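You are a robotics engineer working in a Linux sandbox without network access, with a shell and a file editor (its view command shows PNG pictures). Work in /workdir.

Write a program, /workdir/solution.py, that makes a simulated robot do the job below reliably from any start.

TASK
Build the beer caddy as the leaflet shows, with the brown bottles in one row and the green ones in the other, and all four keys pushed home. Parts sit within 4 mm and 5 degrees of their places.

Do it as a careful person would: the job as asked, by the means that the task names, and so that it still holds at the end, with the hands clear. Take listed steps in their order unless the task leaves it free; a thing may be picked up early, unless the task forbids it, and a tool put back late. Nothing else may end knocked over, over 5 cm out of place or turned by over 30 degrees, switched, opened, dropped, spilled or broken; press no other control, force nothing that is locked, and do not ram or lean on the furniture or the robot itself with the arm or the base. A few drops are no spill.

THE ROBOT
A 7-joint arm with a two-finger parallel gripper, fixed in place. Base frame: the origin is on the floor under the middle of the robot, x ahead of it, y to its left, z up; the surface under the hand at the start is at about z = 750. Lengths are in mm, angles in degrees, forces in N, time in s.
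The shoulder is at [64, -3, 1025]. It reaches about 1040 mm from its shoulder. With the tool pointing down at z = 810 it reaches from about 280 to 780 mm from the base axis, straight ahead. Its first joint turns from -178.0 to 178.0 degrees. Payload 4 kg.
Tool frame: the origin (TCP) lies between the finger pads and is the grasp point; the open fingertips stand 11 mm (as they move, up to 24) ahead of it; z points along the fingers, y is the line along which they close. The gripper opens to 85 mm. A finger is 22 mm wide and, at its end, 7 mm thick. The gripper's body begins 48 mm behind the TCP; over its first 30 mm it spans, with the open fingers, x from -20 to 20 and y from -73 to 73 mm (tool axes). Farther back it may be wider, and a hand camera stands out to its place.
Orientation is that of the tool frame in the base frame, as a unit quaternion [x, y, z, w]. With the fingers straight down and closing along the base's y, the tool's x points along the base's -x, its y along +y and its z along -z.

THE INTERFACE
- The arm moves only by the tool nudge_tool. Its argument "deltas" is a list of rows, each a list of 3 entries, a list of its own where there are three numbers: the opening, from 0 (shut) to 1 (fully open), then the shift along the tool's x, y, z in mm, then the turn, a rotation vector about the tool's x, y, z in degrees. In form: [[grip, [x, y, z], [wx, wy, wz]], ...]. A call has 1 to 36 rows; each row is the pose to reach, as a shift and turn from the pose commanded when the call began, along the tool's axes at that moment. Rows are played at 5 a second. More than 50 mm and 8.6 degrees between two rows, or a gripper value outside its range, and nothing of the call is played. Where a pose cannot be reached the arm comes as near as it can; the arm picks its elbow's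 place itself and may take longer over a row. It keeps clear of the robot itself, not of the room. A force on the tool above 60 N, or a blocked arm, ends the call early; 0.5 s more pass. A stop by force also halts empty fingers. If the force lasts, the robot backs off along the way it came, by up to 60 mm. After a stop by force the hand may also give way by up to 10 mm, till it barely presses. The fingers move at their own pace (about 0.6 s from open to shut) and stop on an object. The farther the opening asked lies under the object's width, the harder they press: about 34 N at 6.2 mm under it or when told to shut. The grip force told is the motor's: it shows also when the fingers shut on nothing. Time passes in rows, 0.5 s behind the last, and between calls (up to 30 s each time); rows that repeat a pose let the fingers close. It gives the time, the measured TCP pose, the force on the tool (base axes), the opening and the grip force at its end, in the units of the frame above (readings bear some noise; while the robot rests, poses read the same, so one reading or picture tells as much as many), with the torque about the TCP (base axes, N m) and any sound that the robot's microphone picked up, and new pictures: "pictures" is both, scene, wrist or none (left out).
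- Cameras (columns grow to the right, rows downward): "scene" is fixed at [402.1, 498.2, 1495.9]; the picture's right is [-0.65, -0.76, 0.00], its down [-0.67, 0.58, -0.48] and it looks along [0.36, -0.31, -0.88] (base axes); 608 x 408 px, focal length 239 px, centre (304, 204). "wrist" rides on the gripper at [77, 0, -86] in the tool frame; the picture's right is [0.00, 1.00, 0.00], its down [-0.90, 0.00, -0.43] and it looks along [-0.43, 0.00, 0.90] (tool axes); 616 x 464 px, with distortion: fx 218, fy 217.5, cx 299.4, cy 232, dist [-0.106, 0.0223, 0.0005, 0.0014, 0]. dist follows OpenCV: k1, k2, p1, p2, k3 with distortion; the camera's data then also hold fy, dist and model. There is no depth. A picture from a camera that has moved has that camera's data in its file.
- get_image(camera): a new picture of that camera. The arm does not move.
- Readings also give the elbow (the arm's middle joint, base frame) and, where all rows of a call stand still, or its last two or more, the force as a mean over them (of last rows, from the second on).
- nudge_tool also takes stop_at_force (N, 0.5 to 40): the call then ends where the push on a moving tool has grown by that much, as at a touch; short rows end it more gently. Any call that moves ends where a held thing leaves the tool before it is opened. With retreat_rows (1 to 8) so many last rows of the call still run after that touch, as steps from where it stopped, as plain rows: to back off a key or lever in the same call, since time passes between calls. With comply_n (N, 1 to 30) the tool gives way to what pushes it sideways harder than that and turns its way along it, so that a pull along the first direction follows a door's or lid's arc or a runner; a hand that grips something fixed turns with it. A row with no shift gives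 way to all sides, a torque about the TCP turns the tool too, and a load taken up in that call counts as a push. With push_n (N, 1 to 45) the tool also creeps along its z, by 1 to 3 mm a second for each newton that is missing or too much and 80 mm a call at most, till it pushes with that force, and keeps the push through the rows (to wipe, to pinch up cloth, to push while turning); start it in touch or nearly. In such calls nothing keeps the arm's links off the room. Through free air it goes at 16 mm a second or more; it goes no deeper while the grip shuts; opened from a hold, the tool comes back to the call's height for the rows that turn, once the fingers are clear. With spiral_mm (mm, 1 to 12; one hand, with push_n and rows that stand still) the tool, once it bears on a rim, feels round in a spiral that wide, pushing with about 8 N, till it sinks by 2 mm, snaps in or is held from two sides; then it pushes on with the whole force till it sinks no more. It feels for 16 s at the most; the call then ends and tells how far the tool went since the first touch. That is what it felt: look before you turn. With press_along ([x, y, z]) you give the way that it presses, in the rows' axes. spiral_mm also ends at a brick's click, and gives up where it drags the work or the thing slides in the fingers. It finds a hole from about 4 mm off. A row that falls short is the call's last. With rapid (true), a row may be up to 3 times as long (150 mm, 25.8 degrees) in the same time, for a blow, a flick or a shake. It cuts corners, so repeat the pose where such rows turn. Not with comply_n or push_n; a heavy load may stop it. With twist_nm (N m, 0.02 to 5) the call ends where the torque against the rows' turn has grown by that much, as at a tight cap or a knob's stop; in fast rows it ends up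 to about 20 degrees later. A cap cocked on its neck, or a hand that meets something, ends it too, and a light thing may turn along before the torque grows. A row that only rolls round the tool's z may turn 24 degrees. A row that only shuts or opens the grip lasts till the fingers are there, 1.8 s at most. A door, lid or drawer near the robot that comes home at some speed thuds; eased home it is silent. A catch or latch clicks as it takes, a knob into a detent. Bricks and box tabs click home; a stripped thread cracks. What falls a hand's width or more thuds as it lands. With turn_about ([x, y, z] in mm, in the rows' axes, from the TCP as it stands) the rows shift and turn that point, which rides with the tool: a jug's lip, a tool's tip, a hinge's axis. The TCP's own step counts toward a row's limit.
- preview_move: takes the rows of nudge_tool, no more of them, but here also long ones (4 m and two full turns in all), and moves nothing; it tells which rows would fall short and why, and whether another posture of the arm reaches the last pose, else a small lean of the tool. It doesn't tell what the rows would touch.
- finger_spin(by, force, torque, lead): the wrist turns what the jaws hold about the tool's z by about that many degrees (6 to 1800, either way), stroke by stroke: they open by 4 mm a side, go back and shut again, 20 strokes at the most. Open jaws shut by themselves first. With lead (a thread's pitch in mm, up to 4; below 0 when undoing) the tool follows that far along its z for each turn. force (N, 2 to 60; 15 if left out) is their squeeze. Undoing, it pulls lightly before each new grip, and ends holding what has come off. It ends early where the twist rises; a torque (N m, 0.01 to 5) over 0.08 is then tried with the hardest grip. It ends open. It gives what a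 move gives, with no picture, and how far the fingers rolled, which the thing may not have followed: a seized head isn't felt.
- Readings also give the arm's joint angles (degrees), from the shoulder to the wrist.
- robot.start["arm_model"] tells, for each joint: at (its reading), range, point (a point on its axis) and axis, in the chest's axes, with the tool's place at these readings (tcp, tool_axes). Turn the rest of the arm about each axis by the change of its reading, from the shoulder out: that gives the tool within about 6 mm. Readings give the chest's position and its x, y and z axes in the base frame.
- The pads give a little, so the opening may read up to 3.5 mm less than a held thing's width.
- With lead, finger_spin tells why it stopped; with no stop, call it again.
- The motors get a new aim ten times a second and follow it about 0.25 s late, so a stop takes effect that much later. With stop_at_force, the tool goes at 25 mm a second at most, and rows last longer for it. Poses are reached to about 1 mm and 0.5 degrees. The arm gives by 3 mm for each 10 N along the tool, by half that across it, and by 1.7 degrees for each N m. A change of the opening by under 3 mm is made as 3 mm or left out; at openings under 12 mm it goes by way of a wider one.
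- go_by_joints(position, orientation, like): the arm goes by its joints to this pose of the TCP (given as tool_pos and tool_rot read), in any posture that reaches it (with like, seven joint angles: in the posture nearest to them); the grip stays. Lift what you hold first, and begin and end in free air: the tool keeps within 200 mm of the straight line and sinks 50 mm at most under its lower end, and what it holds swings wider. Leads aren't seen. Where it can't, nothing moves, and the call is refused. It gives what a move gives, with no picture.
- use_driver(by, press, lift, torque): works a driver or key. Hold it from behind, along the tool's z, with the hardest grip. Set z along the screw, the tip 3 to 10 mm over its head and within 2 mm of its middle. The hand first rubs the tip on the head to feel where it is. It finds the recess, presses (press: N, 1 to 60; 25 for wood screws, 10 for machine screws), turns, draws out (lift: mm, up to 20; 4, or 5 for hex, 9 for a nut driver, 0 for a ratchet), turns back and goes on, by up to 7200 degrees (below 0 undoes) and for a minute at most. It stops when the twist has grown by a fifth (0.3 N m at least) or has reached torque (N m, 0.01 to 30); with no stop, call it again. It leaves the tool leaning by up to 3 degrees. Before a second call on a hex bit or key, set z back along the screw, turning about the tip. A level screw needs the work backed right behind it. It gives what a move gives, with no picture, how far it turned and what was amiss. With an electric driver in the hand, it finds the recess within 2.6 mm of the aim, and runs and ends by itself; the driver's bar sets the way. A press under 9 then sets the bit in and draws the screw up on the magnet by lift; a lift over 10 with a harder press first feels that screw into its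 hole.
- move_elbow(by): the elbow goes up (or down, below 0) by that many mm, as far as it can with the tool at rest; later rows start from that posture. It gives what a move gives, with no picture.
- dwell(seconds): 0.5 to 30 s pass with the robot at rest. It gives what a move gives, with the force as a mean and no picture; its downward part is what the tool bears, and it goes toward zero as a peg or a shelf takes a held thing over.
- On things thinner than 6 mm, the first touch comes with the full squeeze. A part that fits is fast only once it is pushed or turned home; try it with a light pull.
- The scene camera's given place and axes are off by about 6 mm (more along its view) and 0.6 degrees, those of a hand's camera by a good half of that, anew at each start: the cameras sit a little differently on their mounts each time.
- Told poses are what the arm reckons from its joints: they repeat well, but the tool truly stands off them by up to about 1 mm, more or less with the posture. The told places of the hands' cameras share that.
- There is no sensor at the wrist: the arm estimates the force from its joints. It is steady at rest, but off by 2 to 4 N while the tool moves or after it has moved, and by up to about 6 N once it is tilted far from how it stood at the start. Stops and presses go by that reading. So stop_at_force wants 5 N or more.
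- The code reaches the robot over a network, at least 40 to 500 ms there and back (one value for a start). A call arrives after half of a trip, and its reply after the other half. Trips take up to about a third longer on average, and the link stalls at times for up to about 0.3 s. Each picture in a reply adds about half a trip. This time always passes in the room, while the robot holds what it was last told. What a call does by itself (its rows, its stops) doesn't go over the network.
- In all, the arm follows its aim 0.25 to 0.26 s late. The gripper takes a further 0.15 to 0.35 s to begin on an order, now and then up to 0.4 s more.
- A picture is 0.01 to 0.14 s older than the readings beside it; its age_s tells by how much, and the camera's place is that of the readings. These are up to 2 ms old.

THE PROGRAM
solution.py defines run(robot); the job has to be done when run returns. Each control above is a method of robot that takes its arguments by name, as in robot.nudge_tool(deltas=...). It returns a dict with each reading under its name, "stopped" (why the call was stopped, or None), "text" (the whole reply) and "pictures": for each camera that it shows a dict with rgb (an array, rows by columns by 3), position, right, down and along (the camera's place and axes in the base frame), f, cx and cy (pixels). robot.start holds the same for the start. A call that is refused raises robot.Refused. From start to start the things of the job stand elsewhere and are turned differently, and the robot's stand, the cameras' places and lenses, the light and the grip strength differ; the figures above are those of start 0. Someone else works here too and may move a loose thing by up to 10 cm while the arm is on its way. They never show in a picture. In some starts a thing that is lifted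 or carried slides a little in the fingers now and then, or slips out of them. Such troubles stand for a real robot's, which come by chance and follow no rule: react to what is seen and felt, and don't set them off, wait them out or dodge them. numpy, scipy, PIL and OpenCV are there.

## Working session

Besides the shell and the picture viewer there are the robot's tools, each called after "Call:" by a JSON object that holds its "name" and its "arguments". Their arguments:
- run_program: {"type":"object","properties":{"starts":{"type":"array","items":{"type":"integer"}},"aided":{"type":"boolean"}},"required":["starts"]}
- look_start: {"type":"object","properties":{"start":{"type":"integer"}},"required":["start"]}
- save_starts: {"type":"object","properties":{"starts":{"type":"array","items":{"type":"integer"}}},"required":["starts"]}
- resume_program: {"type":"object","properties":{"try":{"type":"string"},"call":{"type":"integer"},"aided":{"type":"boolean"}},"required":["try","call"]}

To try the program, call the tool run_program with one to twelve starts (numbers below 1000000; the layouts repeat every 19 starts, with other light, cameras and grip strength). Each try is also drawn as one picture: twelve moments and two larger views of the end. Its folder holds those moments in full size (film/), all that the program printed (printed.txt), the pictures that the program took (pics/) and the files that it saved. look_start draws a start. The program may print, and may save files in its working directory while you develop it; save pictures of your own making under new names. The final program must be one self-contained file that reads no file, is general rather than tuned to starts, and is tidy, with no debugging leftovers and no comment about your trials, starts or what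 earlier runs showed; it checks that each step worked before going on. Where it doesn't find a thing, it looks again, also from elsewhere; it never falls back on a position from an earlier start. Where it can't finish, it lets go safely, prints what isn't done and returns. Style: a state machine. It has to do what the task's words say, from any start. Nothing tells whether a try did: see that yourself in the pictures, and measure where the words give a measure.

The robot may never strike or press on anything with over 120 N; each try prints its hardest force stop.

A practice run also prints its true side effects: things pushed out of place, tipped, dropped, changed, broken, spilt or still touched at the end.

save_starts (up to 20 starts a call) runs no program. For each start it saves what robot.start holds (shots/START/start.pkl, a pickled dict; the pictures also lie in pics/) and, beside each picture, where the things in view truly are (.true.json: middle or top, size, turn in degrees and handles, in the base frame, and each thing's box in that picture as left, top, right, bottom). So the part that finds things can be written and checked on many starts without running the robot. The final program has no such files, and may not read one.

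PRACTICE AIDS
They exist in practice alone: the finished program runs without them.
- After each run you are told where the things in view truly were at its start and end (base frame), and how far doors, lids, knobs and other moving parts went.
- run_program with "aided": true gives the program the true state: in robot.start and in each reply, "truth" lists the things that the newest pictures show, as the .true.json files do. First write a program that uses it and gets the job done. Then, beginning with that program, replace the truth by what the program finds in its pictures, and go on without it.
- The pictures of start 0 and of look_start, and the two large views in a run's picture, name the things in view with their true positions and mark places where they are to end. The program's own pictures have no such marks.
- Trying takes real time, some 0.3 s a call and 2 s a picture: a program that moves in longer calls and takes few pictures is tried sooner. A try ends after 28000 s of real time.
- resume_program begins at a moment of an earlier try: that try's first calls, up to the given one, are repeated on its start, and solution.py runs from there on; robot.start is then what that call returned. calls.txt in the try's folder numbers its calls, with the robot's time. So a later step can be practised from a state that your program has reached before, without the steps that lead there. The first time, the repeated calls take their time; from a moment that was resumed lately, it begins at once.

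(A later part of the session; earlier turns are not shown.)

```bash
cd /workdir && cat src/d_kinds.py src/b_parts.py; cat dbg.py collect.py
```

```text
# ---------------------------------------------------------------- kinds of parts, and the world

class Kind:
    """A sort of part: its shape, points (colour, points) by which it is known, and the turns that leave it the same."""

    def __init__(self, name, shape, marks, spins=(0, 180)):
        self.name, self.shape, self.marks = name, shape, marks
        self.symmetries = [turn(z=spin) for spin in spins]
        self.grasps = []


def bottle_kind(name, glass, cap):
    body = np.vstack([circle(r, z, 6) for r, z in ((23, 8), (23, 55), (23, 100), (14, 130), (9, 160), (9, 178))])
    return Kind(name, BOTTLE, [(glass, body), (cap, circle(10, 190, 8))], range(0, 360, 15))


def panel_kind(name, shape, colour):
    points = box(*[np.linspace(low + 4, high - 4, count) for low, high, count in zip(shape.low, shape.high, (11, 2, 5))])
    points = np.unique(points * (1, shape is HANDLE, 1) + 0.0, axis=0)
    return Kind(name, shape, [(colour, points[shape.distance(points) < -1])])


floor_kind = Kind("floor", FLOOR, [])
end_kind = panel_kind("end", END, "wood")
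side_kind = panel_kind("side", SIDE, "paint")
long_kind = panel_kind("long divider", LONG, "pale")
short_kind = panel_kind("short divider", SHORT, "pale")
handle_kind = panel_kind("handle", HANDLE, "walnut")
key_kind = Kind("key", KEY, [("orange", box((-4, 4), (-7, 7), (26, 40)))])
brown_kind = bottle_kind("brown bottle", "amber", "gold")
green_kind = bottle_kind("green bottle", "pale ale", "white")
BOTTLES = (brown_kind, green_kind)
SLATS = (side_kind, long_kind, short_kind)
handle_kind.symmetries += [spin @ shift(z=16) @ turn(x=180) for spin in handle_kind.symmetries]

RACK_SLOTS = ([(short_kind, shift(x, RACK_PITCH)) for x in (-80, 80)]
              + [(kind, shift(y=-RACK_PITCH * row))
                 for row, kind in enumerate((long_kind, side_kind, side_kind, end_kind, end_kind))])
HANDLE_REST = shift(z=12)


class Grasp:
    """The tool's pose in a part's frame, given by the middle of the fingertips when the part rests as `rest` says.
    A rough one serves for stopovers only. `tight` is the least clearance that will do, if not the usual one."""

    def __init__(self, tip, heading, pitch, width, cost, gap=8.0, rough=False, rest=np.eye(4), tight=None):
        self.hold = inv(rest) @ hand_pose(tip, heading, pitch) @ shift(z=-fingertip(width))
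        self.width, self.cost, self.rough, self.tight = width, cost, rough, tight
        self.opening = int(min(width + 2 * gap, 85))

    def depth(self, shape):
        """How far the part reaches in between the pads, where 5 mm of their width bear on it."""
        back = np.arange(0.5, 24)
        pads = box((self.width / 2 - 0.3, 0.3 - self.width / 2), np.arange(-10.5, 11), fingertip(self.width) - back)[:, (1, 0, 2)]
        borne = (shape.distance(carry(self.hold, pads)) < 0).reshape(2, -1, len(back)).sum(1) >= 5
        return np.max(back * borne, 1).min()


def edge_grasps(z, width, xs, gap=8.0):
    """Grasps of a panel's top edge. From the first of the places along it, the camera sees the panel's corners best."""
    return [Grasp((x, 0, z), 0, pitch, width, abs(x - xs[0]) / 20 + abs(pitch) / 12, gap) for x in xs for pitch in PITCHES]


def fallen_grasps(shape):
    """Rough grasps of a side or divider: of its faces from all round, and from edge to edge as it lies flat. With the
    leaning ones of those, it can be stood on end."""
    (half, skin_depth, height), grasps = shape.high, []
    for u, v in itertools.product((-1, -0.5, 0, 0.5, 1), (-1, 0, 1)):
        out = np.trunc([u, v])
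        swings = ((), (0, 25, -25), (0, 22, -22, 45, -45))[np.count_nonzero(out)]
        for swing, (depth, gap, cost) in itertools.product(swings, ((12, 8, 1.0), (1, 4, 2.5))):
            pitch = np.arctan2(-out[0], out[1]) + np.radians(swing)
            tip = u * (half - 9) + depth * np.sin(pitch), 0, height / 2 + v * (height / 2 - 9) - depth * np.cos(pitch)
            grasps.append(Grasp(tip, 0, np.degrees(pitch), 2 * skin_depth, cost + abs(u) / 2, gap, True, tight=1.2))
    for way, x, lean, below, gap in itertools.product((1, -1), np.linspace(7 - half, half - 7, int(half / 6)), (0, 18, 33, 47, 60),
                                                      (4, -0.8, -2.5), (6, 2.5) if height < 80 else [6]):
        sin, cos = np.sin(np.radians(lean)), np.cos(np.radians(lean))
        tip = x - way * 11 * cos * bool(lean), -height / 2, 11 * sin - skin_depth - below
        cost = 1.5 + 5 * ramp(below, 0, -2.5) + (below < 0) + (6 - gap) / 2 + abs(x) / 50 + lean / 45
        if shape.distance(box((x - 4, x, x + 4), [0], (3, height - 3))).max() < 0:
            grasps.append(Grasp(tip, 90 - 90 * way, -lean, height, cost, gap, True, turn(x=90), 0.1))
    return grasps


def key_grasps():
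    """Grasps across either side of the head: in its middle, and keeping off the planes of one face and of the shoulder.
    Rough ones take a key that stands on its head or lies in a tight spot, across or from end to end."""
    grasps = []

    def add(tip, lean, width, cost, rest, gap=6.0, rough=False):
        pair = [Grasp(tip, 180, lean, width, cost, gap, rough, rest), Grasp(tip, 0, -lean, width, cost + 0.2, gap, rough, rest)]
        depth = pair[0].depth(KEY)
        for grasp in pair if depth > 3 else ():
            grasp.cost += 4 * ramp(depth, 7.5, 3)
            grasps.append(grasp)

    for upright, width, half in ((np.eye(4), 22, 7), (turn(z=90), 14, 11)):
        for lean in (0, 15, 25, 32, 40, 50, 60, 70, 80, 90):
            sin, cos = np.sin(np.radians(lean)), np.cos(np.radians(lean))
            add((2.5 - half + 11 * cos, 0, 24.5 + 11 * sin), lean, width, 0.6, upright)
            if lean < 45:
                add((-7 * sin, 0, 33 - 7 * cos), lean, width, 0.0, upright)
        for lean in (125, 140, 160, 180):
            sin, cos = np.sin(np.radians(lean)), np.cos(np.radians(lean))
            add((2.5 - half - 11 * cos, 0, 41.5 - 11 * sin), lean, width, 1.5, upright, rough=True)
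        for above, gap in itertools.product((2.5, 9.5 if half == 7 else 12.5), (6, 3.5)):
            cost = 2 + (6 - gap) / 2 + above / 8
            for lean, z in itertools.product((70, 90, 110), (26, 33, 40)):
                out = above - half + 11 * abs(np.cos(np.radians(lean)))
                add((out, 0, z), lean, width, cost + abs(z - 33) / 10, upright, gap, True)
            for lean in (0, 15, -15):
                across = turn(z=90) @ turn(y=-90) @ shift(z=-22) @ upright
                add((0, 0, above - half + 11 * abs(np.sin(np.radians(lean)))), lean, 44, cost + 1, across, gap, True)
    return grasps


PITCHES = (0, 12, -12, 24, -24, 36, -36)
floor_kind.grasps = [Grasp((x + 12 * way * np.sin(np.radians(pitch)), 0, 10), 90 - 90 * way, pitch, 60, abs(pitch) / 15)
                     for x in (-117, 117) for way in (1, -1) for pitch in PITCHES]
end_kind.grasps = [Grasp((x + 19 * np.sin(np.radians(pitch)), 0, z - 19 * np.cos(np.radians(pitch))), 0, pitch, 12,
                         abs(pitch) / 15 + cost) for x, z, cost in ((0, 249, 0), (-13, 255, 1), (13, 255, 1)) for pitch in PITCHES]
side_kind.grasps = edge_grasps(52, 9, (62, 0)) + fallen_grasps(SIDE)
long_kind.grasps = edge_grasps(41, 6, (0, 15, -15)) + fallen_grasps(LONG)
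short_kind.grasps = edge_grasps(38, 6, (-19, 19), 5.0) + fallen_grasps(SHORT)
BEHIND_MIDDLE = [Grasp((-28 + pitch / 5, 0, z), 0, pitch, 22, cost + abs(pitch - 24) / 5, tight=tight) for pitch in (0, 12, 18, 24, 30)
                 for z, cost, tight in ((-1, 0, None), (1.5 + 11 * np.sin(np.radians(pitch)), 5, 1.0))]
NEAR_TIP = [Grasp((-70, 0, -1), heading, 0, 22, cost) for heading, cost in ((0, 0), (180, 0.5))]
handle_kind.grasps = BEHIND_MIDDLE + NEAR_TIP + [
    Grasp((x, y, z), 0, 0, width, 1 + abs(x) / 40, 4, True, rest, 1.0)
    for x in (0, 30, -30, 60, -60) for y, z, width, rest in ((0, 5, 22, np.eye(4)), (-8, 3, 16, turn(x=90)))]
key_kind.grasps = key_grasps()
BY_THE_NECK = [Grasp((14 * np.sin(np.radians(pitch)), 0, 176 - 14 * np.cos(np.radians(pitch))), 0, pitch, 28, cost, 12)
               for pitch, cost in ((12, 0), (0, 0.6), (24, 0.8), (36, 1.8), (-12, 3))]
brown_kind.grasps = green_kind.grasps = BY_THE_NECK + [
    Grasp((-12 * np.sin(np.radians(lean)), 0, 78 - 12 * np.cos(np.radians(lean))), 0, -lean, 55, 3, 12)
    for lean in (60, 75, 90, 105, 120)]


class Thing:
    """A part and where it is; once built in, `seat` is its pose on the caddy's floor. A panel or handle that has left
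    its place in the rack or on the tray has `strayed`."""

    def __init__(self, kind, pose):
        self.kind, self.shape, self.pose, self.seat, self.strayed = kind, kind.shape, pose, None, False

    @property
    def middle(self):
        return carry(self.pose, self.shape.centre)


def swayed(seat, sway):
    """A seat on the caddy's floor, when the handle and its keys stand `sway` off the middle."""
    return shift(x=sway) @ seat if seat[2, 3] > 200 else seat


class World:
    """What is known of the table. `doubts` are the spots at which a part was looked or felt for in vain."""

    def __init__(self):
        self.rack = self.tray = self.leaflet = self.floor = self.site = self.table = None
        self.things, self.doubts, self.sway = [], [], 0.0

    def fixtures(self):
        found = [(RACK, self.rack), (TRAY, self.tray), (LEAFLET, self.leaflet), (PEDESTAL, np.eye(4))]
        return [(shape, T) for shape, T in found if T is not None]

    def bodies(self, without=()):
        return self.fixtures() + [(t.shape, t.pose) for t in self.things if t not in without]

    def loose(self, kind=None):
        return [t for t in self.things if t.seat is None and kind in (None, t.kind)]

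    def small(self):
        """The loose bottles and keys."""
        return [t for t in self.loose() if t.kind in BOTTLES + (key_kind,)]

    def panels(self):
        """The loose panels, and the handle if it is loose."""
        return [t for t in self.loose() if t not in self.small()]

    def built(self, kind=None):
        return [t for t in self.things if t.seat is not None and kind in (None, t.kind)]

    def doubted(self, point, radius=12.0):
        return sum(norm(point - spot) < radius for spot in self.doubts)

    def astray(self):
        """Whether the bare floor has yet to be taken to the site."""
        return len(self.built()) == 1 and bool(apart(FLOOR, self.floor.pose, self.site) > 10)

    def set_caddy(self, pose, sway=None):
        self.sway = self.sway if sway is None else sway
        for thing in self.built():
            thing.pose = pose @ swayed(thing.seat, self.sway)

    def ground(self, point):
        """The height of the table or board under a point."""
        for shape, T in ((RACK, self.rack), (TRAY, self.tray)):
            if T is not None:
                local = carry(inv(T), point)[:2]
                if np.all((local > shape.low[:2]) & (local < shape.high[:2])):
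                    return TABLE + BOARD
        return TABLE


# ---------------------------------------------------------------- the parts
# Each part stands on its origin, with x along its length and z up.

def frame(xs, ys, zs, hole_xs, hole_ys):
    """A flat box with an upright hole."""
    return [box((xs[0], hole_xs[0]), ys, zs), box((hole_xs[1], xs[1]), ys, zs),
            box(hole_xs, (ys[0], hole_ys[0]), zs), box(hole_xs, (hole_ys[1], ys[1]), zs)]


def tapered(x0, x1, ys, zs, bevel):
    return np.vstack([box([x0], ys, zs), box([x1], (ys[0] + bevel, ys[1] - bevel), (zs[0] + bevel, zs[1] - bevel))])


FLOOR = Shape(
    mirrored([box((-96, 96), (3.5, 62), (14, 26)), box((-96, 96), (44, 60), (0, 14))], 1)
    + [box((-96, 96), (-3.5, 3.5), (14, 21))]
    + mirrored(frame((96, 133), (-30, 30), (14, 26), (108, 123), (-5.5, 5.5))
               + [tapered(133, 136, (-30, 30), (14, 26), 2)], 0))

END = Shape(
    [box((-30.5, 30.5), (-6, 6), (0, 13.5)), box((-30.5, 30.5), (-6, 6), (26.5, 75))]
    + mirrored([box((30.5, 86), (-6, 6), (0, 75)),
                plate([(72.5, 75), (86, 75), (86, 115), (74.5, 115), (72.5, 113)], 12),
                plate([(0, 75), (62.5, 75), (62.5, 113), (60.5, 115), (0, 115)], 12),
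                plate([(11.5, 115), (56, 115), (27, 260), (19, 268), (11.5, 268)], 12)], 0)
    + [box((-11.5, 11.5), (-6, 6), (115, 237.6)), box((-11.5, 11.5), (-6, 6), (254.6, 268))])
SIDE = Shape([box((-122, 122), (-4.5, 4.5), (40, 80)), box((-95.5, 95.5), (-4.5, 4.5), (0, 40))]
             + mirrored([box((108.5, 122), (-4.5, 4.5), (0, 40))], 0))
LONG = Shape([np.vstack([box((-95, 95), (-3, 3), (3, 35)), box((-93, 93), (-1.5, 1.5), [0])]),
              plate([(-28.5, 35), (28.5, 35), (28.5, 63), (26.5, 65), (-26.5, 65), (-28.5, 63)], 6)]
             + mirrored([plate([(35.5, 35), (95, 35), (95, 65), (37.5, 65), (35.5, 63)], 6)], 0))
SHORT = Shape([box((-62, 62), (-3, 3), (30, 60))]
              + mirrored([plate([(3.5, 30), (62, 30), (62, 2), (60, 0), (5.5, 0), (3.5, 2)], 6)], 0))
HANDLE = Shape([box((-108, 108), (-11, 11), (0, 16))]
               + mirrored([box((108, 123), (5.5, 11), (0, 16)), box((108, 123), (-11, -5.5), (0, 16)),
                           box((123, 133), (-11, 11), (0, 16)), tapered(133, 136, (-11, 11), (0, 16), 2)], 0))
KEY = Shape([np.vstack([box((-6.7, 6.7), (-5, 5), [22]), box((-7, 7), (-5, 5), [2.5]), box((-5, 5), (-3, 3), [0])]),
             box((-7, 7), (-11, 11), (22, 44))], 2.0)
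BOTTLE = Round([(27.6, 0, 27.6, 105), (27.6, 105, 13, 150), (13, 150, 13, 186), (14, 186, 14, 191)],
               [(27.6, 0), (14, 191)])
BOTTLE_CLOSE_UP = Round(BOTTLE.cones, [(27.6, 0), (27.6, 105), (14, 186), (14, 191)])

RACK_PITCH = 44.0
RACK = Shape([box((-159.5, 159.5), (-195, 65), (-BOARD, 0))]
             + [box((x - reach, x + reach), (RACK_PITCH * row + side * (half + 0.5), RACK_PITCH * row + side * (half + 8)), (0, top))
                for x, row, half, reach, top in ((-80, 1, 3, 45, 16), (80, 1, 3, 45, 16), (0, 0, 3, 65, 16), (0, -1, 4.5, 65, 16),
                                                 (0, -2, 4.5, 65, 16), (0, -3, 6, 65, 22), (0, -4, 6, 65, 22)) for side in (1, -1)])
SOCKETS = np.array([(x, -54.0, 0.0) for x in (-120, -40, 40, 120)])
SOCKET_TOP = 24.0
TRAY = Shape([box((-158, 158), (-80, 190), (-BOARD, 0))]
             + [box((x - 11.5, x + 11.5), (y - 14, y + 14), (0, SOCKET_TOP)) for x, y, _ in SOCKETS]
             + mirrored([box((65, 75), (-19, 19), (0, 12))] + mirrored([box((65, 75), (11.5, 19), (12, 26))], 1), 0))
LEAFLET_SLOPE = 0.65
LEAFLET = Shape([box((-213, 213), (-3, 200), (0, 6)),
                 np.vstack([box((-213, 213), (-3, 170), [0]), box((-213, 213), (158, 170), [252])])])
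PEDESTAL = Shape([box((-150, 150), (-110, 110), (0, 1100))])


# ---------------------------------------------------------------- the hand (tool frame)

def fingertip(opening):
    """How far the fingertips stand ahead of the TCP."""
    return -32.8 + np.sqrt(57.5 ** 2 - (opening / 2 - 5.5) ** 2)


def link(a, b, radius, half_width):
    """A bar between two points in y and z."""
    ends = np.vstack([circle(radius, 0, 6)[:, :2] + end for end in (a, b)])
    return np.array([(x, y, z) for x in (-half_width, half_width) for y, z in ends[ConvexHull(ends).vertices]])


PALM_EDGE = np.array([8.0, 0.0, -49.0])
WRIST = Shape([box((-20, 20), (-22, 22), (-78, -49)), np.vstack([box((-20, 20), (-38, 38), (-78, -64)), circle(38, -104, 8)]),
               np.vstack([circle(39, -104, 8), circle(39, -230, 8)]),
               np.vstack([circle(41, -230, 8), circle(60, -290, 8), circle(60, -365, 8)]),
               box((-53, -30), (-16, 16), (-118, -84)), box((35, 80), (-45, 45), (-170, -135)),
               box((35, 98), (-13, 13), (-135, -105)), box((65, 98), (-13, 13), (-105, -83))], 4.0)


@functools.lru_cache(maxsize=None)
def fingers(opening):
    half, tip = opening / 2, fingertip(opening)
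    swing = np.radians(33.2) - np.arcsin((half - 5.5) / 57.5)
    knuckle = 30.6 + 31.7 * np.cos(swing), -83.5 + 31.7 * np.sin(swing)
    inner, outer = (half + 7.5, tip - 44.5), (half + 25.5, tip - 51)
    return Shape(mirrored([box((-11, 11), (half, half + 7.5), (tip - 38, tip)),
                           np.vstack([box((-8, 8), (half + 7, half + 12), [tip - 6]),
                                      box((-8, 8), (half + 7, half + 14), [tip - 38])]),
                           link(inner, outer, 7, 13), link((13.2, -77.5), inner, 6, 18.5),
                           link(knuckle, outer, 7, 13.5), link((30.6, -83.5), knuckle, 7, 13.5)], 1), 2.0)


@functools.lru_cache(maxsize=None)
def hand_points(opening):
    return np.vstack([fingers(opening).surface, WRIST.surface])


# ================= dev only
import pickle as _pk, time as _time, os as _os, traceback as _tb, io as _io
np.set_printoptions(precision=1, suppress=True, linewidth=200)
RESUME = None
STOP = None
_G = globals()
_LOG = []
def _registry():
    reg = {}
    for n, v in list(_G.items()):
        if isinstance(v, (Shape, Kind)) or (isinstance(v, type) and v.__module__ == Job.__module__): reg[n] = v
        if isinstance(v, Kind):
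            for i, g in enumerate(v.grasps): reg['%s#%d' % (n, i)] = g
    return reg
_REG = _registry(); _IDS = {id(v): n for n, v in _REG.items()}
class _P(_pk.Pickler):
    def persistent_id(self, o):
        if isinstance(o, _Robot): return 'robot'
        if isinstance(o, View): return 'none'
        return _IDS.get(id(o))
class _U(_pk.Unpickler):
    def persistent_load(self, n): return _R[0] if n == 'robot' else None if n == 'none' else _REG[n]
_R = [None]; _J = [None]; _SEEN = set()
class _Robot:
    def __init__(s, r, n=0): s.r, s.n, s.start, s.Refused, s.truth, s.t = r, n, r.start, r.Refused, None, 0
    def __getattr__(s, name):
        f = getattr(s.r, name)
        def call(**k):
            out = f(**k); s.n += 1; s.t = out.get('time', s.t)
            if 'truth' in out and name == 'get_image': s.truth = out['truth']
            if name == 'move_elbow': _F.write('   #%d rows elbow %.0f p %s q %s\n' % (s.n, k['by'], np.array(out['tool_pos']), np.round(out['joint angles']).astype(int)))
            if name == 'nudge_tool':
                extra = {a: b for a, b in out.items() if not a.startswith('joints allow') and a not in ('stops so far', 'mean force', 'stopped', 'text', 'time', 'tool_pos', 'tool_rot', 'ft_force', 'ft_torque', 'gripper_width', 'finger_force', 'joint angles', 'elbow', 'chest position', 'chest axes', 'pictures', 'truth')}
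                _F.write('   #%d rows %d sf %s p %s F %s w %.1f q %s\n' % (s.n, len(k['deltas']), k.get('stop_at_force'), np.array(out['tool_pos']), np.array(out['ft_force']), out['gripper_width'], np.round(out['joint angles']).astype(int)))
                if out['stopped'] or extra: _say('   #%d STOP' % s.n, (out['stopped'] or '')[:60], {a: b for a, b in extra.items() if a not in (out['stopped'] or '')} or '', np.array(out['ft_force']))
            return out
        return call
_F = open('detail.txt', 'w', buffering=1)
def _say(*a):
    _F.write(' '.join(map(str, a)) + '\n')
def _truth(kind, pose):
    tr = _R[0].truth
    if not tr: return ''
    tr = tr['things'] if isinstance(tr, dict) else tr
    c = carry(pose, kind.shape.centre); word = {'brown bottle': 'amber', 'green bottle': 'bottle'}.get(kind.name, kind.name)
    m = [t for t in tr if word in t['name'] and 'centre' in t]
    if not m: return 'T?'
    t = min(m, key=lambda t: norm(t['centre'] - c))
    if kind in BOTTLES and norm(t['centre'] - c) > 45: return 'T?'
    return 'T-est %s yaw %s tilt %s/%.1f' % ((t['centre'] - c) @ pose[:3, :3], '-' if kind in BOTTLES else '%.1f' % wrap(t['yaw'] - yaw_of(pose), 90), t['tilt'], tilt_of(pose))
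_view0 = Arm.view
def _view(self):
    v = _view0(self); v.n = _R[0].n; job = _J[0]; tr = _R[0].truth
    if tr and job and job.world.site is not None:
        mine = [carry(v.tool @ job.held if job.held is not None and t is job.transfer.thing else t.pose, t.shape.centre) for t in job.world.things]
        for t in (tr['things'] if isinstance(tr, dict) else tr):
            if 'centre' in t and any(k in t['name'] for k in ('caddy', 'divider', 'key', 'ale bottle')) and norm(np.array(mine) - t['centre']).min() > 4 and (t['name'], tuple(t['centre'])) not in _SEEN:
                _SEEN.add((t['name'], tuple(t['centre']))); _say('   UNEXPECTED', t['name'], t['centre'], 'yaw', t['yaw'], 'tilt', t['tilt'], 'off %.0f' % norm(np.array(mine) - t['centre']).min())
    return v
Arm.view = _view
def _rec(name, views, things):
    _LOG.append(dict(name=name, views=[(v.n, v.tool, v.opening) for v in views], told=[v.told[:3,3] for v in views], mount=views[0].camera.mount, gains=views[0].camera.gains, things=[(_IDS[id(s)], T) for s, T in things]))
    return '[%d] %s pic %s' % (len(_LOG) - 1, name, views[-1].n)
def _wrap(name, report):
    f = _G[name]
    def g(*a, **k):
        t = _time.process_time(); r = f(*a, **k)
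        try: _say('  ', report(r, *a, **k), '(%.1fs)' % (_time.process_time() - t))
        except Exception: _say(_tb.format_exc())
        return r
    _G[name] = g
_wrap('refit', lambda f, views, w, th: '%s %s d %s sh %.2f n %d %s' % (_rec('refit', views, [(th.shape, f.pose)] + w.bodies([th])), th.kind.name, f.values, f.share, f.count, _truth(th.kind, f.pose)))
_wrap('fit_hold', lambda f, v, w, th, held, *a: '%s xzp %s cad %s sh %.2f n %d sup %.2f %s | %s' % (_rec('hold', [v], [(th.shape, v.tool @ f.held)] + [(t.shape, f.caddy @ swayed(t.seat, f.sway)) for t in w.built() if t is not th]), f.values[[0, 2, 4]], f.values[6:11], f.share, f.count, f.support, _truth(th.kind, v.tool @ f.held), _truth(floor_kind, f.caddy).split(' yaw')[0]))
_follow0 = Sighting.follow
def _follow(s, v):
    t = _time.process_time(); r = _follow0(s, v); job = _J[0]; kind = job.transfer.thing.kind; P = v.tool @ r[0] @ job.held
    out = _rec('slide', [v], [(kind.shape, P)]); _LOG[-1].update(held=job.held, width=job.transfer.grasp.width)
    _say('  ', '%s %s y %.1f sh %.2f n %d %s (%.1fs)' % (out, 'SLID %s' % s.values[::2] if r[1] else 'still', s.values[1], r[2], len(s.points), _truth(kind, P), _time.process_time() - t)); return r
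Sighting.follow = _follow
_wrap('find_panel', lambda r, ch, w, th: '%s %s' % (_rec('panel', ch.views, [(th.shape, th.pose if r is None else r)] + w.bodies([th])), None if r is None else (carry(r, th.shape.centre), _truth(th.kind, r))))
_S0 = Sighting.__init__
def _S1(self, v, kind, held, width, others):
    _S0(self, v, kind, held, width, others); _rec('sight', [v], [(kind.shape, v.tool @ held)] + others)
Sighting.__init__ = _S1
def _seat(f, w, th):
    seat = swayed(th.seat, w.sway if th.kind is handle_kind else f.sway); pv = shift(*carry(seat, th.shape.centre)); return f.caddy @ pv @ screw(f.values[:6]) @ inv(pv) @ seat
_wrap('fit_seat', lambda f, views, w, th, *a: '%s d %s cad %s sh %.2f n %d err %.2f %s' % (_rec('seat', views, [(th.shape, _seat(f, w, th))] + [(t.shape, f.caddy @ swayed(t.seat, f.sway)) for t in w.built() if t is not th]), f.values[:6], f.values[6:11], f.share, f.count, f.error, _truth(th.kind, _seat(f, w, th))))
_wrap('fit_key', lambda r, views, w, head: '%s score %.2f at %s z %s %s' % (_rec('key', views, [(KEY, r[1])]), r[0], carry(r[1], KEY.centre), np.round(r[1][2, :3] * 100), _truth(key_kind, r[1])))
_wrap('calibrate', lambda r, views, *a: 'mount %s %s' % (np.round(unscrew(views[0].camera.mount), 2).tolist(), None if r is None else (r[:2, 3], round(yaw_of(r), 2), _truth(floor_kind, r))))
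_wrap('choose_site', lambda r, *a: 'site %s' % (None if r is None else (r[:2, 3], round(yaw_of(r))),))
_wrap('plan_transfer', lambda r, *a: 'plan %s' % (None if r is None else '%s: %s at %s tilt %d g%d -> %s' % (r.step.title, r.thing.kind.name, r.thing.middle, tilt_of(r.thing.pose), r.thing.kind.grasps.index(r.grasp), r.step.way[-1][:3, 3])))
_wrap('take_stock', lambda r, ch, w: '%s %s' % (_rec('stock', ch.views, w.bodies()), ['%s %d,%d t%d' % (t.kind.name[:5], *t.middle[:2], tilt_of(t.pose)) for t in w.loose()]))
_touch0 = Job.touch
def _touch(self, *a, **k):
    r = _touch0(self, *a, **k); _say('   touch beyond %.1f' % r); return r
Job.touch = _touch
def _save(job, name):
    _os.makedirs('st', exist_ok=True)
    reply = job.arm.reply; job.arm.reply = None
    with open('st/%d_%s.pkl' % (_R[0].n, name), 'wb') as f: _P(f).dump((job, name, _R[0].n))
    job.arm.reply = reply
def _state(name):
    f = getattr(Job, name)
    def g(self, *a):
        _J[0] = self
        _say('%s  call %d t %.0f real %.0f job %d' % (name.upper(), _R[0].n, _R[0].t, _time.time() - _T0, self.done))
        if name in ('plan', 'carry', 'align', 'insert', 'recover', 'pick', 'finish', 'check'): _save(self, name)
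        if STOP is not None and name == 'plan' and self.done >= STOP: return None
        try: return f(self, *a)
        except Trouble as e: _say('TROUBLE', e); raise
    g.__name__ = name; setattr(Job, name, g)
for _n in 'rise survey calibrate plan inspect pick carry approach align insert seat release verify straighten press recover check finish let_go'.split():
    if hasattr(Job, _n): _state(_n)
def run(robot):
    global _T0
    _T0 = _time.time(); _R[0] = _Robot(robot)
    try:
        if RESUME:
            job, name, _R[0].n = _U(_io.BytesIO(__import__('base64').b64decode(RESUME))).load(); job.arm.read(robot.start)
            fresh = Job.__new__(Job); a0 = Arm.__init__; Arm.__init__ = lambda s, r: None; fresh.__init__(None); Arm.__init__ = a0
            for k, v in fresh.__dict__.items(): job.__dict__.setdefault(k, v)
            if name == 'plan' and job.done < 16: job.jobs = fresh.jobs
            for k, v in World().__dict__.items(): job.world.__dict__.setdefault(k, v)
            job.run(getattr(job, name))
        else:
            job = Job(_R[0]); job.run(job.rise)
        print('END job', job.done, 'calls', _R[0].n, 't %.0f real %.0f' % (_R[0].t, _time.time() - _T0))
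    except Exception:
        print(_tb.format_exc()[-900:])
    finally:
        _pk.dump(_LOG, open('log.pkl', 'wb'))

# ---- dev only: let panels fall in the carry and record how they lie
_rng = [None]; _plan = {}; _dropped = []
_drive0 = Job.drive
def _drive(self, rows, options):
    t = self.transfer
    if self.held is not None and t.step.seat is not None and _plan.get(self.done) == 'drop' and not options:
        _plan[self.done] = 'dropped'; arm = self.arm
        k = max(1, int(len(rows) * _rng[0].uniform() ** 1.5))
        _drive0(self, rows[:k], options)
        _say('DROP', t.thing.kind.name, 'row', k, 'of', len(rows), 'at', carry(arm.pose @ self.held, t.thing.shape.centre))
        arm.play((rows[k:] + [rows[-1]] * 3)[:3], opening=t.grasp.width + 14); arm.grip(0)
        raise Trouble('dropped')
    _drive0(self, rows, options)
Job.drive = _drive
def _survey(self):
    world, views, thing = self.world, [], self.transfer.thing; seen = {}
    def look():
        views.append(self.arm.view()); tr = _R[0].truth
        for t in (tr['things'] if isinstance(tr, dict) else tr or []):
            if 'centre' in t and thing.kind.name in t['name']: seen[tuple(t['centre'])] = t
    for goal in sorted((SURVEY, SURVEY[::-1]), key=lambda poses: abs(posture(poses[0])[1] - self.arm.roll))[0]:
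        self.travel(goal); look()
    world.things.remove(thing)
    known = [t.middle for t in world.things] + _dropped
    new = [t for c, t in seen.items() if norm(np.array(known) - c).min() > 6]
    if new and new[-1]['centre'][2] > TABLE:
        c = np.array(new[-1]['centre']); _dropped.append(c); dummy = Thing(key_kind, shift(*c))
        for _ in range(3):
            goal = viewpoint(world, self.arm, dummy, views[8:], (280, 330, 400))
            if goal is not None: self.travel(goal); look()
    tag = _rec('fallen', views, [(thing.shape, thing.pose)] + world.bodies()); _LOG[-1].update(truth=new[-1] if new else None, site=world.site, table=world.table.corners, built=[t.seat is not None for t in world.things])
    _say('  ', tag, thing.kind.name, [(t['centre'], t['yaw'], t['tilt']) for t in new]); print(thing.kind.name, [(t['centre'], t['yaw'], t['tilt']) for t in new][-1:])
    self.done += 1; self.troubles = self.moves = 0; self.transfer = None
    return self.plan
_survey0, _plan0 = Job.survey, Job.plan
Job.survey = lambda self: _survey(self) if _plan.get(self.done) == 'dropped' else _survey0(self)
def _next(self):
    if _rng[0] is None:
        _rng[0] = np.random.default_rng(int(abs(self.world.floor.pose[0, 3]) * 1000)); u = _rng[0].uniform()
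        _plan.update({0: 'do', 1: 'do', 4: 'drop', 5: 'drop', 15: 'drop'} if u < 0.42 else {0: 'do', 1: 'do', 4: 'do', 5: 'do', 6: 'drop', 7: 'drop', 8: 'drop', 15: 'drop'} if u < 0.86 else {0: 'drop', 1: 'drop', 15: 'drop'})
    while self.done not in _plan:
        self.done += 1
        if self.done > 15: return None
    return _plan0(self)
Job.plan = _next
```

```bash
cd /workdir && sed -n 280,345p src/e_find.py; cat src/f_arm.py; cat fl.py t56.py t59.py t61.py
```

```text
def find_keys(chart, world, count, known):
    """Poses of up to `count` loose keys. The orange spots are looked at and, while keys are missing, the faint ones
    and the places where keys were."""
    offers = [(0.45, carry(pose, KEY_HEAD)) for pose in known]
    for z in TABLE + np.arange(8, 45, 9):
        pattern = [("orange", z, 1.0, circle(4, 0, 6)), ("orange", z, -1.0, circle(21, 0, 16))]
        offers += [(score, np.array([x, y, z])) for score, x, y, _ in chart.peaks(pattern, count=8, apart=18) if score > 0.35]
    found, tried = [], [carry(t.pose, KEY_HEAD) for t in world.built(key_kind)]
    for score, head in sorted(offers, key=lambda offer: -offer[0]):
        wanted = sum(merit > 1 for merit, _ in found) < count + (score > 0.55)
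        if wanted and all(norm((head - other) * (1, 1, 0.4)) > 17 for other in tried):
            fit, pose = fit_key(chart.views, world, head)
            if score + fit > 0.7 and all(norm(carry(pose, KEY_HEAD) - other) > 12 for other in tried):
                found.append((score + fit - 0.25 * world.doubted(carry(pose, KEY.centre)), pose))
            tried += [head, carry(pose, KEY_HEAD)]
    return [pose for _, pose in sorted(found, key=lambda offer: -offer[0])[:count]]


def refit(views, world, thing):
    """Fits a loose part near its last pose. The fit's `found` tells whether the part is there."""
    others = world.bodies([thing])
    resting = np.abs(thing.pose[2, :3]).max() > 0.999
    if thing.kind in BOTTLES:
        fit = refit_bottle(views, thing.kind, thing.pose, others)
    elif thing.kind is key_kind:
        leeway = level_leeway(2, 5) if resting else (1.5, 1.5, 1, 3, 3, 3)
        fit = fit_pose(views, alone(KEY), thing.pose, leeway, others, (4, 3, 2, 2))
    else:
        leeway = level_leeway(3, 1.5) if resting else (2, 2, 1, 1, 1, 1)
        fit = fit_pose(views, alone(thing.shape), thing.pose, leeway, others, (6, 4, 3, 2))
    fit.found = fit.share > (0.4 if thing.kind in BOTTLES else 0.5) and fit.count > 12
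    return fit


class Sighting:
    """The edges of a held part, just where a picture shows them, in the tool's frame.

    Later pictures tell how the part has moved about the spot where the pads bear on it. Of the six `values` of that
    move, the even ones are a slide and a swivel between the pads, and the odd ones the fingers' play.
    """

    def __init__(self, view, kind, held, width, others):
        shape, eye = BOTTLE_CLOSE_UP if kind in BOTTLES else kind.shape, carry(inv(view.tool), view.eye)
        pads = box(np.arange(-10.5, 11), (width / 2 - 0.5, 0.5 - width / 2), fingertip(width) - np.arange(0.5, 38))
        gaps = shape.distance(carry(inv(held), pads))
        self.pivot = shift(*pads[gaps < max(gaps.min(), -0.4) + 0.3].mean(0))
        self.looseness = 3 if kind in BOTTLES else 1
        self.values, self.downs = np.zeros(6), []
        self.note_down(view)

        points, ways = shape.edges(carry(inv(held), eye))
        points, ways = carry(held, points), ways @ held[:3, :3].T
        pixels = view.pixels(carry(view.tool, points))
        along = view.pixels(carry(view.tool, points + ways)) - pixels
        level = np.abs(along[:, 0]) > np.abs(along[:, 1])
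        kept = ~shape.hides(carry(inv(held), eye), carry(inv(held), points)) & ~fingers(width + 1).hides(eye, points)
        lengthwise = kept & ~level & view.frames(pixels) & view.past_palm(points)
        every = 1 + lengthwise.sum() // 70
        kept = kept & level | lengthwise & (np.cumsum(lengthwise) % every == 0)
        weights = shape.spacing * np.where(level, 5.5 / width, 0.085 * every * norm(along))
        self.points, ways, self.level, weights = points[kept], ways[kept], level[kept], weights[kept]

        shown = ~np.any([body.hides(carry(inv(T), view.eye), carry(inv(T) @ view.tool, self.points)) for body, T in others], 0)
        self.weights = weights * shown
        offset = self.locate(view, box(*[np.arange(-2, 2.1, 0.4)] * 2, np.arange(-1, 1.1, 0.2)),


# ---------------------------------------------------------------- the arm

SHOULDER = np.array([60.0, 0.0, 1025.0])
UPPER_ARM, FOREARM, HAND_LENGTH = 420.8, 314.3, 309.5
ROLL_LIMIT = 168.0
FULL_OPENING = 85.0


def joint_angles(T):
    """The joint angles of the elbow-up arm at a tool pose, and the room that it has to its reach (about degrees)."""
    wrist = T[:3, 3] - HAND_LENGTH * T[:3, 2] - SHOULDER
    reach = min((norm(wrist) - 242) / 2, (722 - norm(wrist)) / 2, (norm(wrist[:2]) - 150) / 2)
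    span = np.clip(norm(wrist), 242, 722)
    bend = np.arccos((span ** 2 - UPPER_ARM ** 2 - FOREARM ** 2) / (2 * UPPER_ARM * FOREARM))
    lean = np.arccos(wrist[2] / norm(wrist)) - np.arcsin(FOREARM * np.sin(bend) / span)
    R = (turn(z=bearing(wrist)) @ turn(y=np.degrees(lean + bend)))[:3, :3].T @ T[:3, :3] * (-1, -1, 1)
    return np.degrees([np.arctan2(wrist[1], wrist[0]), lean, 0.0, bend, -np.arctan2(R[1, 2], R[0, 2]),
                       np.arccos(np.clip(R[2, 2], -1, 1)), -np.arctan2(R[2, 1], -R[2, 0])]), reach


def posture(T):
    """For the elbow-up arm at a tool pose: room to its limits (about degrees), the last joint's angle, the elbow."""
    (swing, lean, _, _, twist, nod, roll), reach = joint_angles(T)
    swing, lean = np.radians([swing, lean])
    elbow = SHOULDER + UPPER_ARM * np.array([np.sin(lean) * np.cos(swing), np.sin(lean) * np.sin(swing), np.cos(lean)])
    return min(reach, 140 - abs(twist), nod - 10, 114 - nod), roll, elbow


def reach_room(poses, roll=None):
    """The least room to the arm's limits along some poses. Given the last joint's angle now, the first pose is the
    present one, and the way is only asked not to lead farther beyond a limit than that is."""
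    least, allowance = 99.0, None
    for T in poses:
        room, angle, _ = posture(T)
        start = roll is not None and allowance is None
        roll = angle if roll is None else roll + wrap(angle - roll)
        rooms = np.array([room, ROLL_LIMIT - abs(roll)])
        if allowance is None:
            allowance = np.maximum(0.0, 6.0 - rooms) * start
        least = min(least, np.min(rooms + allowance))
        if least < 0:
            break
    return least


def blend(A, B, fractions, winding=0):
    """Poses between A and B. The turn about the upright takes `winding` extra rounds."""
    change = Rotation.from_matrix(B[:3, :3] @ A[:3, :3].T).as_quat()
    roll = wrap(2 * np.degrees(np.arctan2(change[2], change[3]))) + 360 * winding
    rest = unscrew(inv(turn(z=roll) @ A) @ B)[3:]
    poses = []
    for f in fractions:
        T = turn(z=roll * f) @ A @ turn(*rest * f)
        T[:3, 3] = A[:3, 3] + f * (B[:3, 3] - A[:3, 3])
        poses.append(T)
    return poses


def leg(A, B, step=40.0, winding=0, degrees=8.0):
    """Evenly spaced poses from A (left out) to B, no farther apart than a row may be."""
    probe = blend(A, B, (0.0, 0.01), winding)
    angle = 100 * norm(unscrew(inv(probe[0]) @ probe[1])[3:])
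    count = max(1, int(np.ceil(max(norm(B[:3, 3] - A[:3, 3]) / step, angle / degrees) - 1e-6)))
    return blend(A, B, np.arange(1, count + 1) / count, winding)


def chain(poses, step):
    return poses[:1] + [T for A, B in zip(poses, poses[1:]) for T in leg(A, B, step)]


class Arm:
    """Moves the tool to poses in the base frame, and keeps the newest readings.

    Rows count from the commanded pose, which the robot doesn't tell; `aim` is a running estimate of it.
    """

    def __init__(self, robot):
        self.robot, self.camera = robot, Camera()
        self.opening = FULL_OPENING
        self.read(robot.start)
        self.forget_aim()
        self.camera.place = inv(self.pose) @ self.view().told

    def read(self, reply):
        self.reply = reply
        self.pose = shift(*reply["tool_pos"])
        self.pose[:3, :3] = Rotation.from_quat(reply["tool_rot"]).as_matrix()
        self.force = np.array(reply["ft_force"], float)
        self.width = float(reply["gripper_width"])
        self.roll = float(reply["joint angles"][-1])

    def forget_aim(self):
        self.aim, self.doubt = self.pose.copy(), np.array([3.0, 0.4]) ** 2

    def learn_aim(self):
        """Draws the estimate toward the measured pose; for a tool that touches nothing."""
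        gain = self.doubt / (self.doubt + np.array([0.4, 0.08]) ** 2)
        self.aim = self.aim @ screw(np.repeat(gain, 3) * unscrew(inv(self.aim) @ self.pose))
        self.doubt = (1 - gain) * self.doubt + np.array([0.15, 0.02]) ** 2

    def play(self, poses, opening=None, free=False, **options):
        """Plays the poses as rows. Returns False if the arm was stopped or fell short."""
        if opening is not None:
            self.opening = float(np.clip(opening, 0, FULL_OPENING))
        for first in range(0, len(poses), 36):
            batch = poses[first:first + 36]
            rows = [unscrew(inv(self.aim) @ T) for T in batch]
            self.read(self.robot.nudge_tool(
                deltas=[[self.opening / FULL_OPENING, row[:3].tolist(), row[3:].tolist()] for row in rows],
                pictures="none", **options))
            self.fell_short = "out of reach" in self.reply["text"]
            if self.reply["stopped"] or self.fell_short:
                self.forget_aim()
                return False
            self.doubt[0] += self.doubt[1] * np.radians(norm(rows[-1][:3])) ** 2
            self.aim = batch[-1].copy()
        if free:
            self.learn_aim()
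        return True

    def move(self, *goals, step=40.0, **options):
        return self.play(chain([self.aim, *goals], step)[1:] + [goals[-1]], **options)

    def lift_elbow(self):
        """The elbow sinks sideways as the hand rolls; this brings it back up."""
        sag = posture(self.pose)[2][2] - self.reply["elbow"][2]
        if sag > 35:
            self.read(self.robot.move_elbow(by=float(sag)))
            self.doubt += np.array([0.7, 0.1]) ** 2
            self.learn_aim()

    def twisted(self):
        """Whether the upper arm is bent back over the first joint, or the wrist is flipped; both limit the reach."""
        angles = self.reply["joint angles"]
        return abs(wrap(angles[0] - joint_angles(self.pose)[0][0])) > 75 or angles[5] < 0

    def untwist(self, height):
        goal = hand_pose((*self.aim[:2, 3] * 480 / norm(self.aim[:2, 3]), height), bearing(self.aim[:3, 3]) - 90)
        self.read(self.robot.go_by_joints(position=goal[:3, 3].tolist(), like=joint_angles(goal)[0].tolist(),
                                          orientation=Rotation.from_matrix(goal[:3, :3]).as_quat().tolist()))
        self.forget_aim()

    def give(self, force):
        """How far the arm gives way to a force."""
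        along = self.pose[:3, 2]
        return 0.15 * (force + along * (along @ force))

    def grip(self, opening):
        self.play([self.aim], opening)
        self.doubt[0] += 1.0

    def view(self):
        return View(self.robot.get_image(camera="wrist")["pictures"]["wrist"], self.camera, self.pose.copy(), self.width)
# fallen-panel samples
exec(open('/workdir/holds.py').read())
EXTRA={('028.50',36):(511,-320,798,0,0),('028.51',35):(539,-286,784,7,0),('027.33',65):(557,-298,778,5,90)}
def samples():
    out=[]
    for run in sorted(glob.glob('/workdir/runs/028_*'))+['/workdir/runs/027_start33']:
        name=run.split('/')[-1].replace('_start','.')
        for i,r in enumerate(pickle.load(open(run+'/log.pkl','rb'))):
            if (name,i) in EXTRA: e=EXTRA[name,i]; r['truth']=dict(centre=list(e[:3]),yaw=e[3],tilt=e[4])
            elif r['name']!='fallen': continue
            if (name,i)==('028.59',38): r['truth']=dict(centre=[473,-357,790],yaw=2,tilt=50)
            if r['truth'] and r['truth']['centre'][2]>700: out.append((name,i,run,r))
    return out
def load(s):
    name,i,run,r=s; vs=[logview(r,j,run) for j in range(len(r['views']))]
    for v in vs: v.camera=vs[0].camera
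    th=[(globals()[n],T) for n,T in r['things']]; w=World(); g=lambda s:next((T for sh,T in th if sh is s),None)
    w.rack,w.tray,w.leaflet=g(RACK),g(TRAY),g(LEAFLET)
    things=[Thing(KINDS[s],T) for s,T in th if s in KINDS]; w.things=things[1:]+things[:1]; w.floor=w.things[0]
    for t in w.things[:-1]:
        if t is w.floor or (t.kind not in (key_kind,brown_kind) and abs(carry(inv(w.floor.pose),t.middle)[:2]/(110,70)).max()<1): t.seat=inv(w.floor.pose)@t.pose
    w.table=Shape([r['table']]) if 'table' in r else find_table(Chart(vs)); w.site=r.get('site',w.floor.pose)
    return vs,w,things[0],np.array(r['truth']['centre'],float)
GT={**pickle.load(open('/workdir/gt0.pkl','rb')),**pickle.load(open('/workdir/gt1.pkl','rb'))}
def loadk(S,k):
    vs,w,th,c=load(S[k])
    for j in range(k):
        if S[j][0]==S[k][0]: w.things.append(Thing(KINDS[globals()[S[j][3]['things'][0][0]]],GT[j]))
    return vs,w,th,GT[k]
def off(th,T,G):
    C=th.shape.corners; return norm(carry(T,C)[:,None]-carry(G,C)).min(1).max()
exec(open('fl.py').read())
S=samples(); ks=[int(a) for a in sys.argv[2:]] or range(len(S)); ims=[]; mode=sys.argv[1]
for k in ks:
    vs,w,th,G=loadk(S,k); t0=time.time(); use=vs[:8] if mode=='s' else vs; c=carry(G,th.shape.centre)
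    f=find_panel(use,w,th); spots,starts,first=find_panel.info; t1=time.time()-t0; g=fit_panel(use,w,th,G)
    print(k,th.kind.name[:5],'spots',[int(norm(s-c)) for s in spots],'starts',[int(off(th,T,G)) for T in starts],'first %.2f:%.0f last %.2f:%.0f'%(first.score,off(th,first.pose,G),f.score,off(th,f.pose,G)),'sh %.2f n %d gap %.1f | true %.2f sh %.2f %.0fs'%(f.share,f.count,f.gap,g.score,g.share,t1),flush=True)
# planning for the fallen samples, at their true poses
exec(open('fl.py').read())
S=samples(); ks=[int(a) for a in sys.argv[1:]] or range(len(S)); jobs=leaflet_jobs()
for k in ks:
    vs,w,th,G=loadk(S,k); th.pose=raised(G,max(0,*(w.ground(p)-p[2] for p in carry(G,th.shape.corners)))); th.strayed=True; kind=th.kind
    if kind is end_kind: continue
    if kind is not side_kind or k==24: w.things=[t for t in w.things if t is th or not(t.kind in BOTTLES and kind is handle_kind)]
    w.things=[t for t in w.things if t is th or not any(t.pose is GT[j] for j in range(k))]
    steps=jobs[{side_kind:4,long_kind:6,short_kind:7,handle_kind:15}[kind]]; out=[]; t0=time.time()
    for _ in range(5):
        tr=plan_transfer(w,[th],steps)
        if tr is None: out.append('NONE'); break
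        g=tr.grasp; T=th.pose@tr.take@g.hold; E=tr.step.placed(w.floor.pose)[-1]; P=E@tr.put@g.hold; lean=lambda T:np.degrees(np.arccos(-T[2,2]))
        out.append('g%d w%d c%.1f lean %d>%d %s'%(kind.grasps.index(g),g.width,g.cost,lean(T),lean(P),'SEAT' if tr.step.seat is not None else tr.step.title[:3]+str(np.round(E[2,:3]).astype(int))))
        if tr.step.seat is not None: break
        th.pose=tr.step.rest
    print(k,kind.name[:5],np.round(G[2,:3],1),' | '.join(out),'%.0fs'%(time.time()-t0),flush=True)
exec(open('fl.py').read())
S=samples()
for k in (22,27,12,24):
    vs,w,th,G=loadk(S,k); th.pose=G
    if k==22: w.things=[t for t in w.things if t.kind not in BOTTLES]
    sp=free_spots(w,th); print(k,len(sp),np.round(sp)[:,:2].tolist() if sp else '', w.astray(), np.round(w.table.corners[::2,:2]).tolist())
    space=Space(w.bodies([th])); src=Holds(th.kind,lift_way(G),space,lambda *_:True)
    print([(i,round(src(g)[0],1)) for i,g in enumerate(th.kind.grasps) if src(g)[1] is not None][:12])
```

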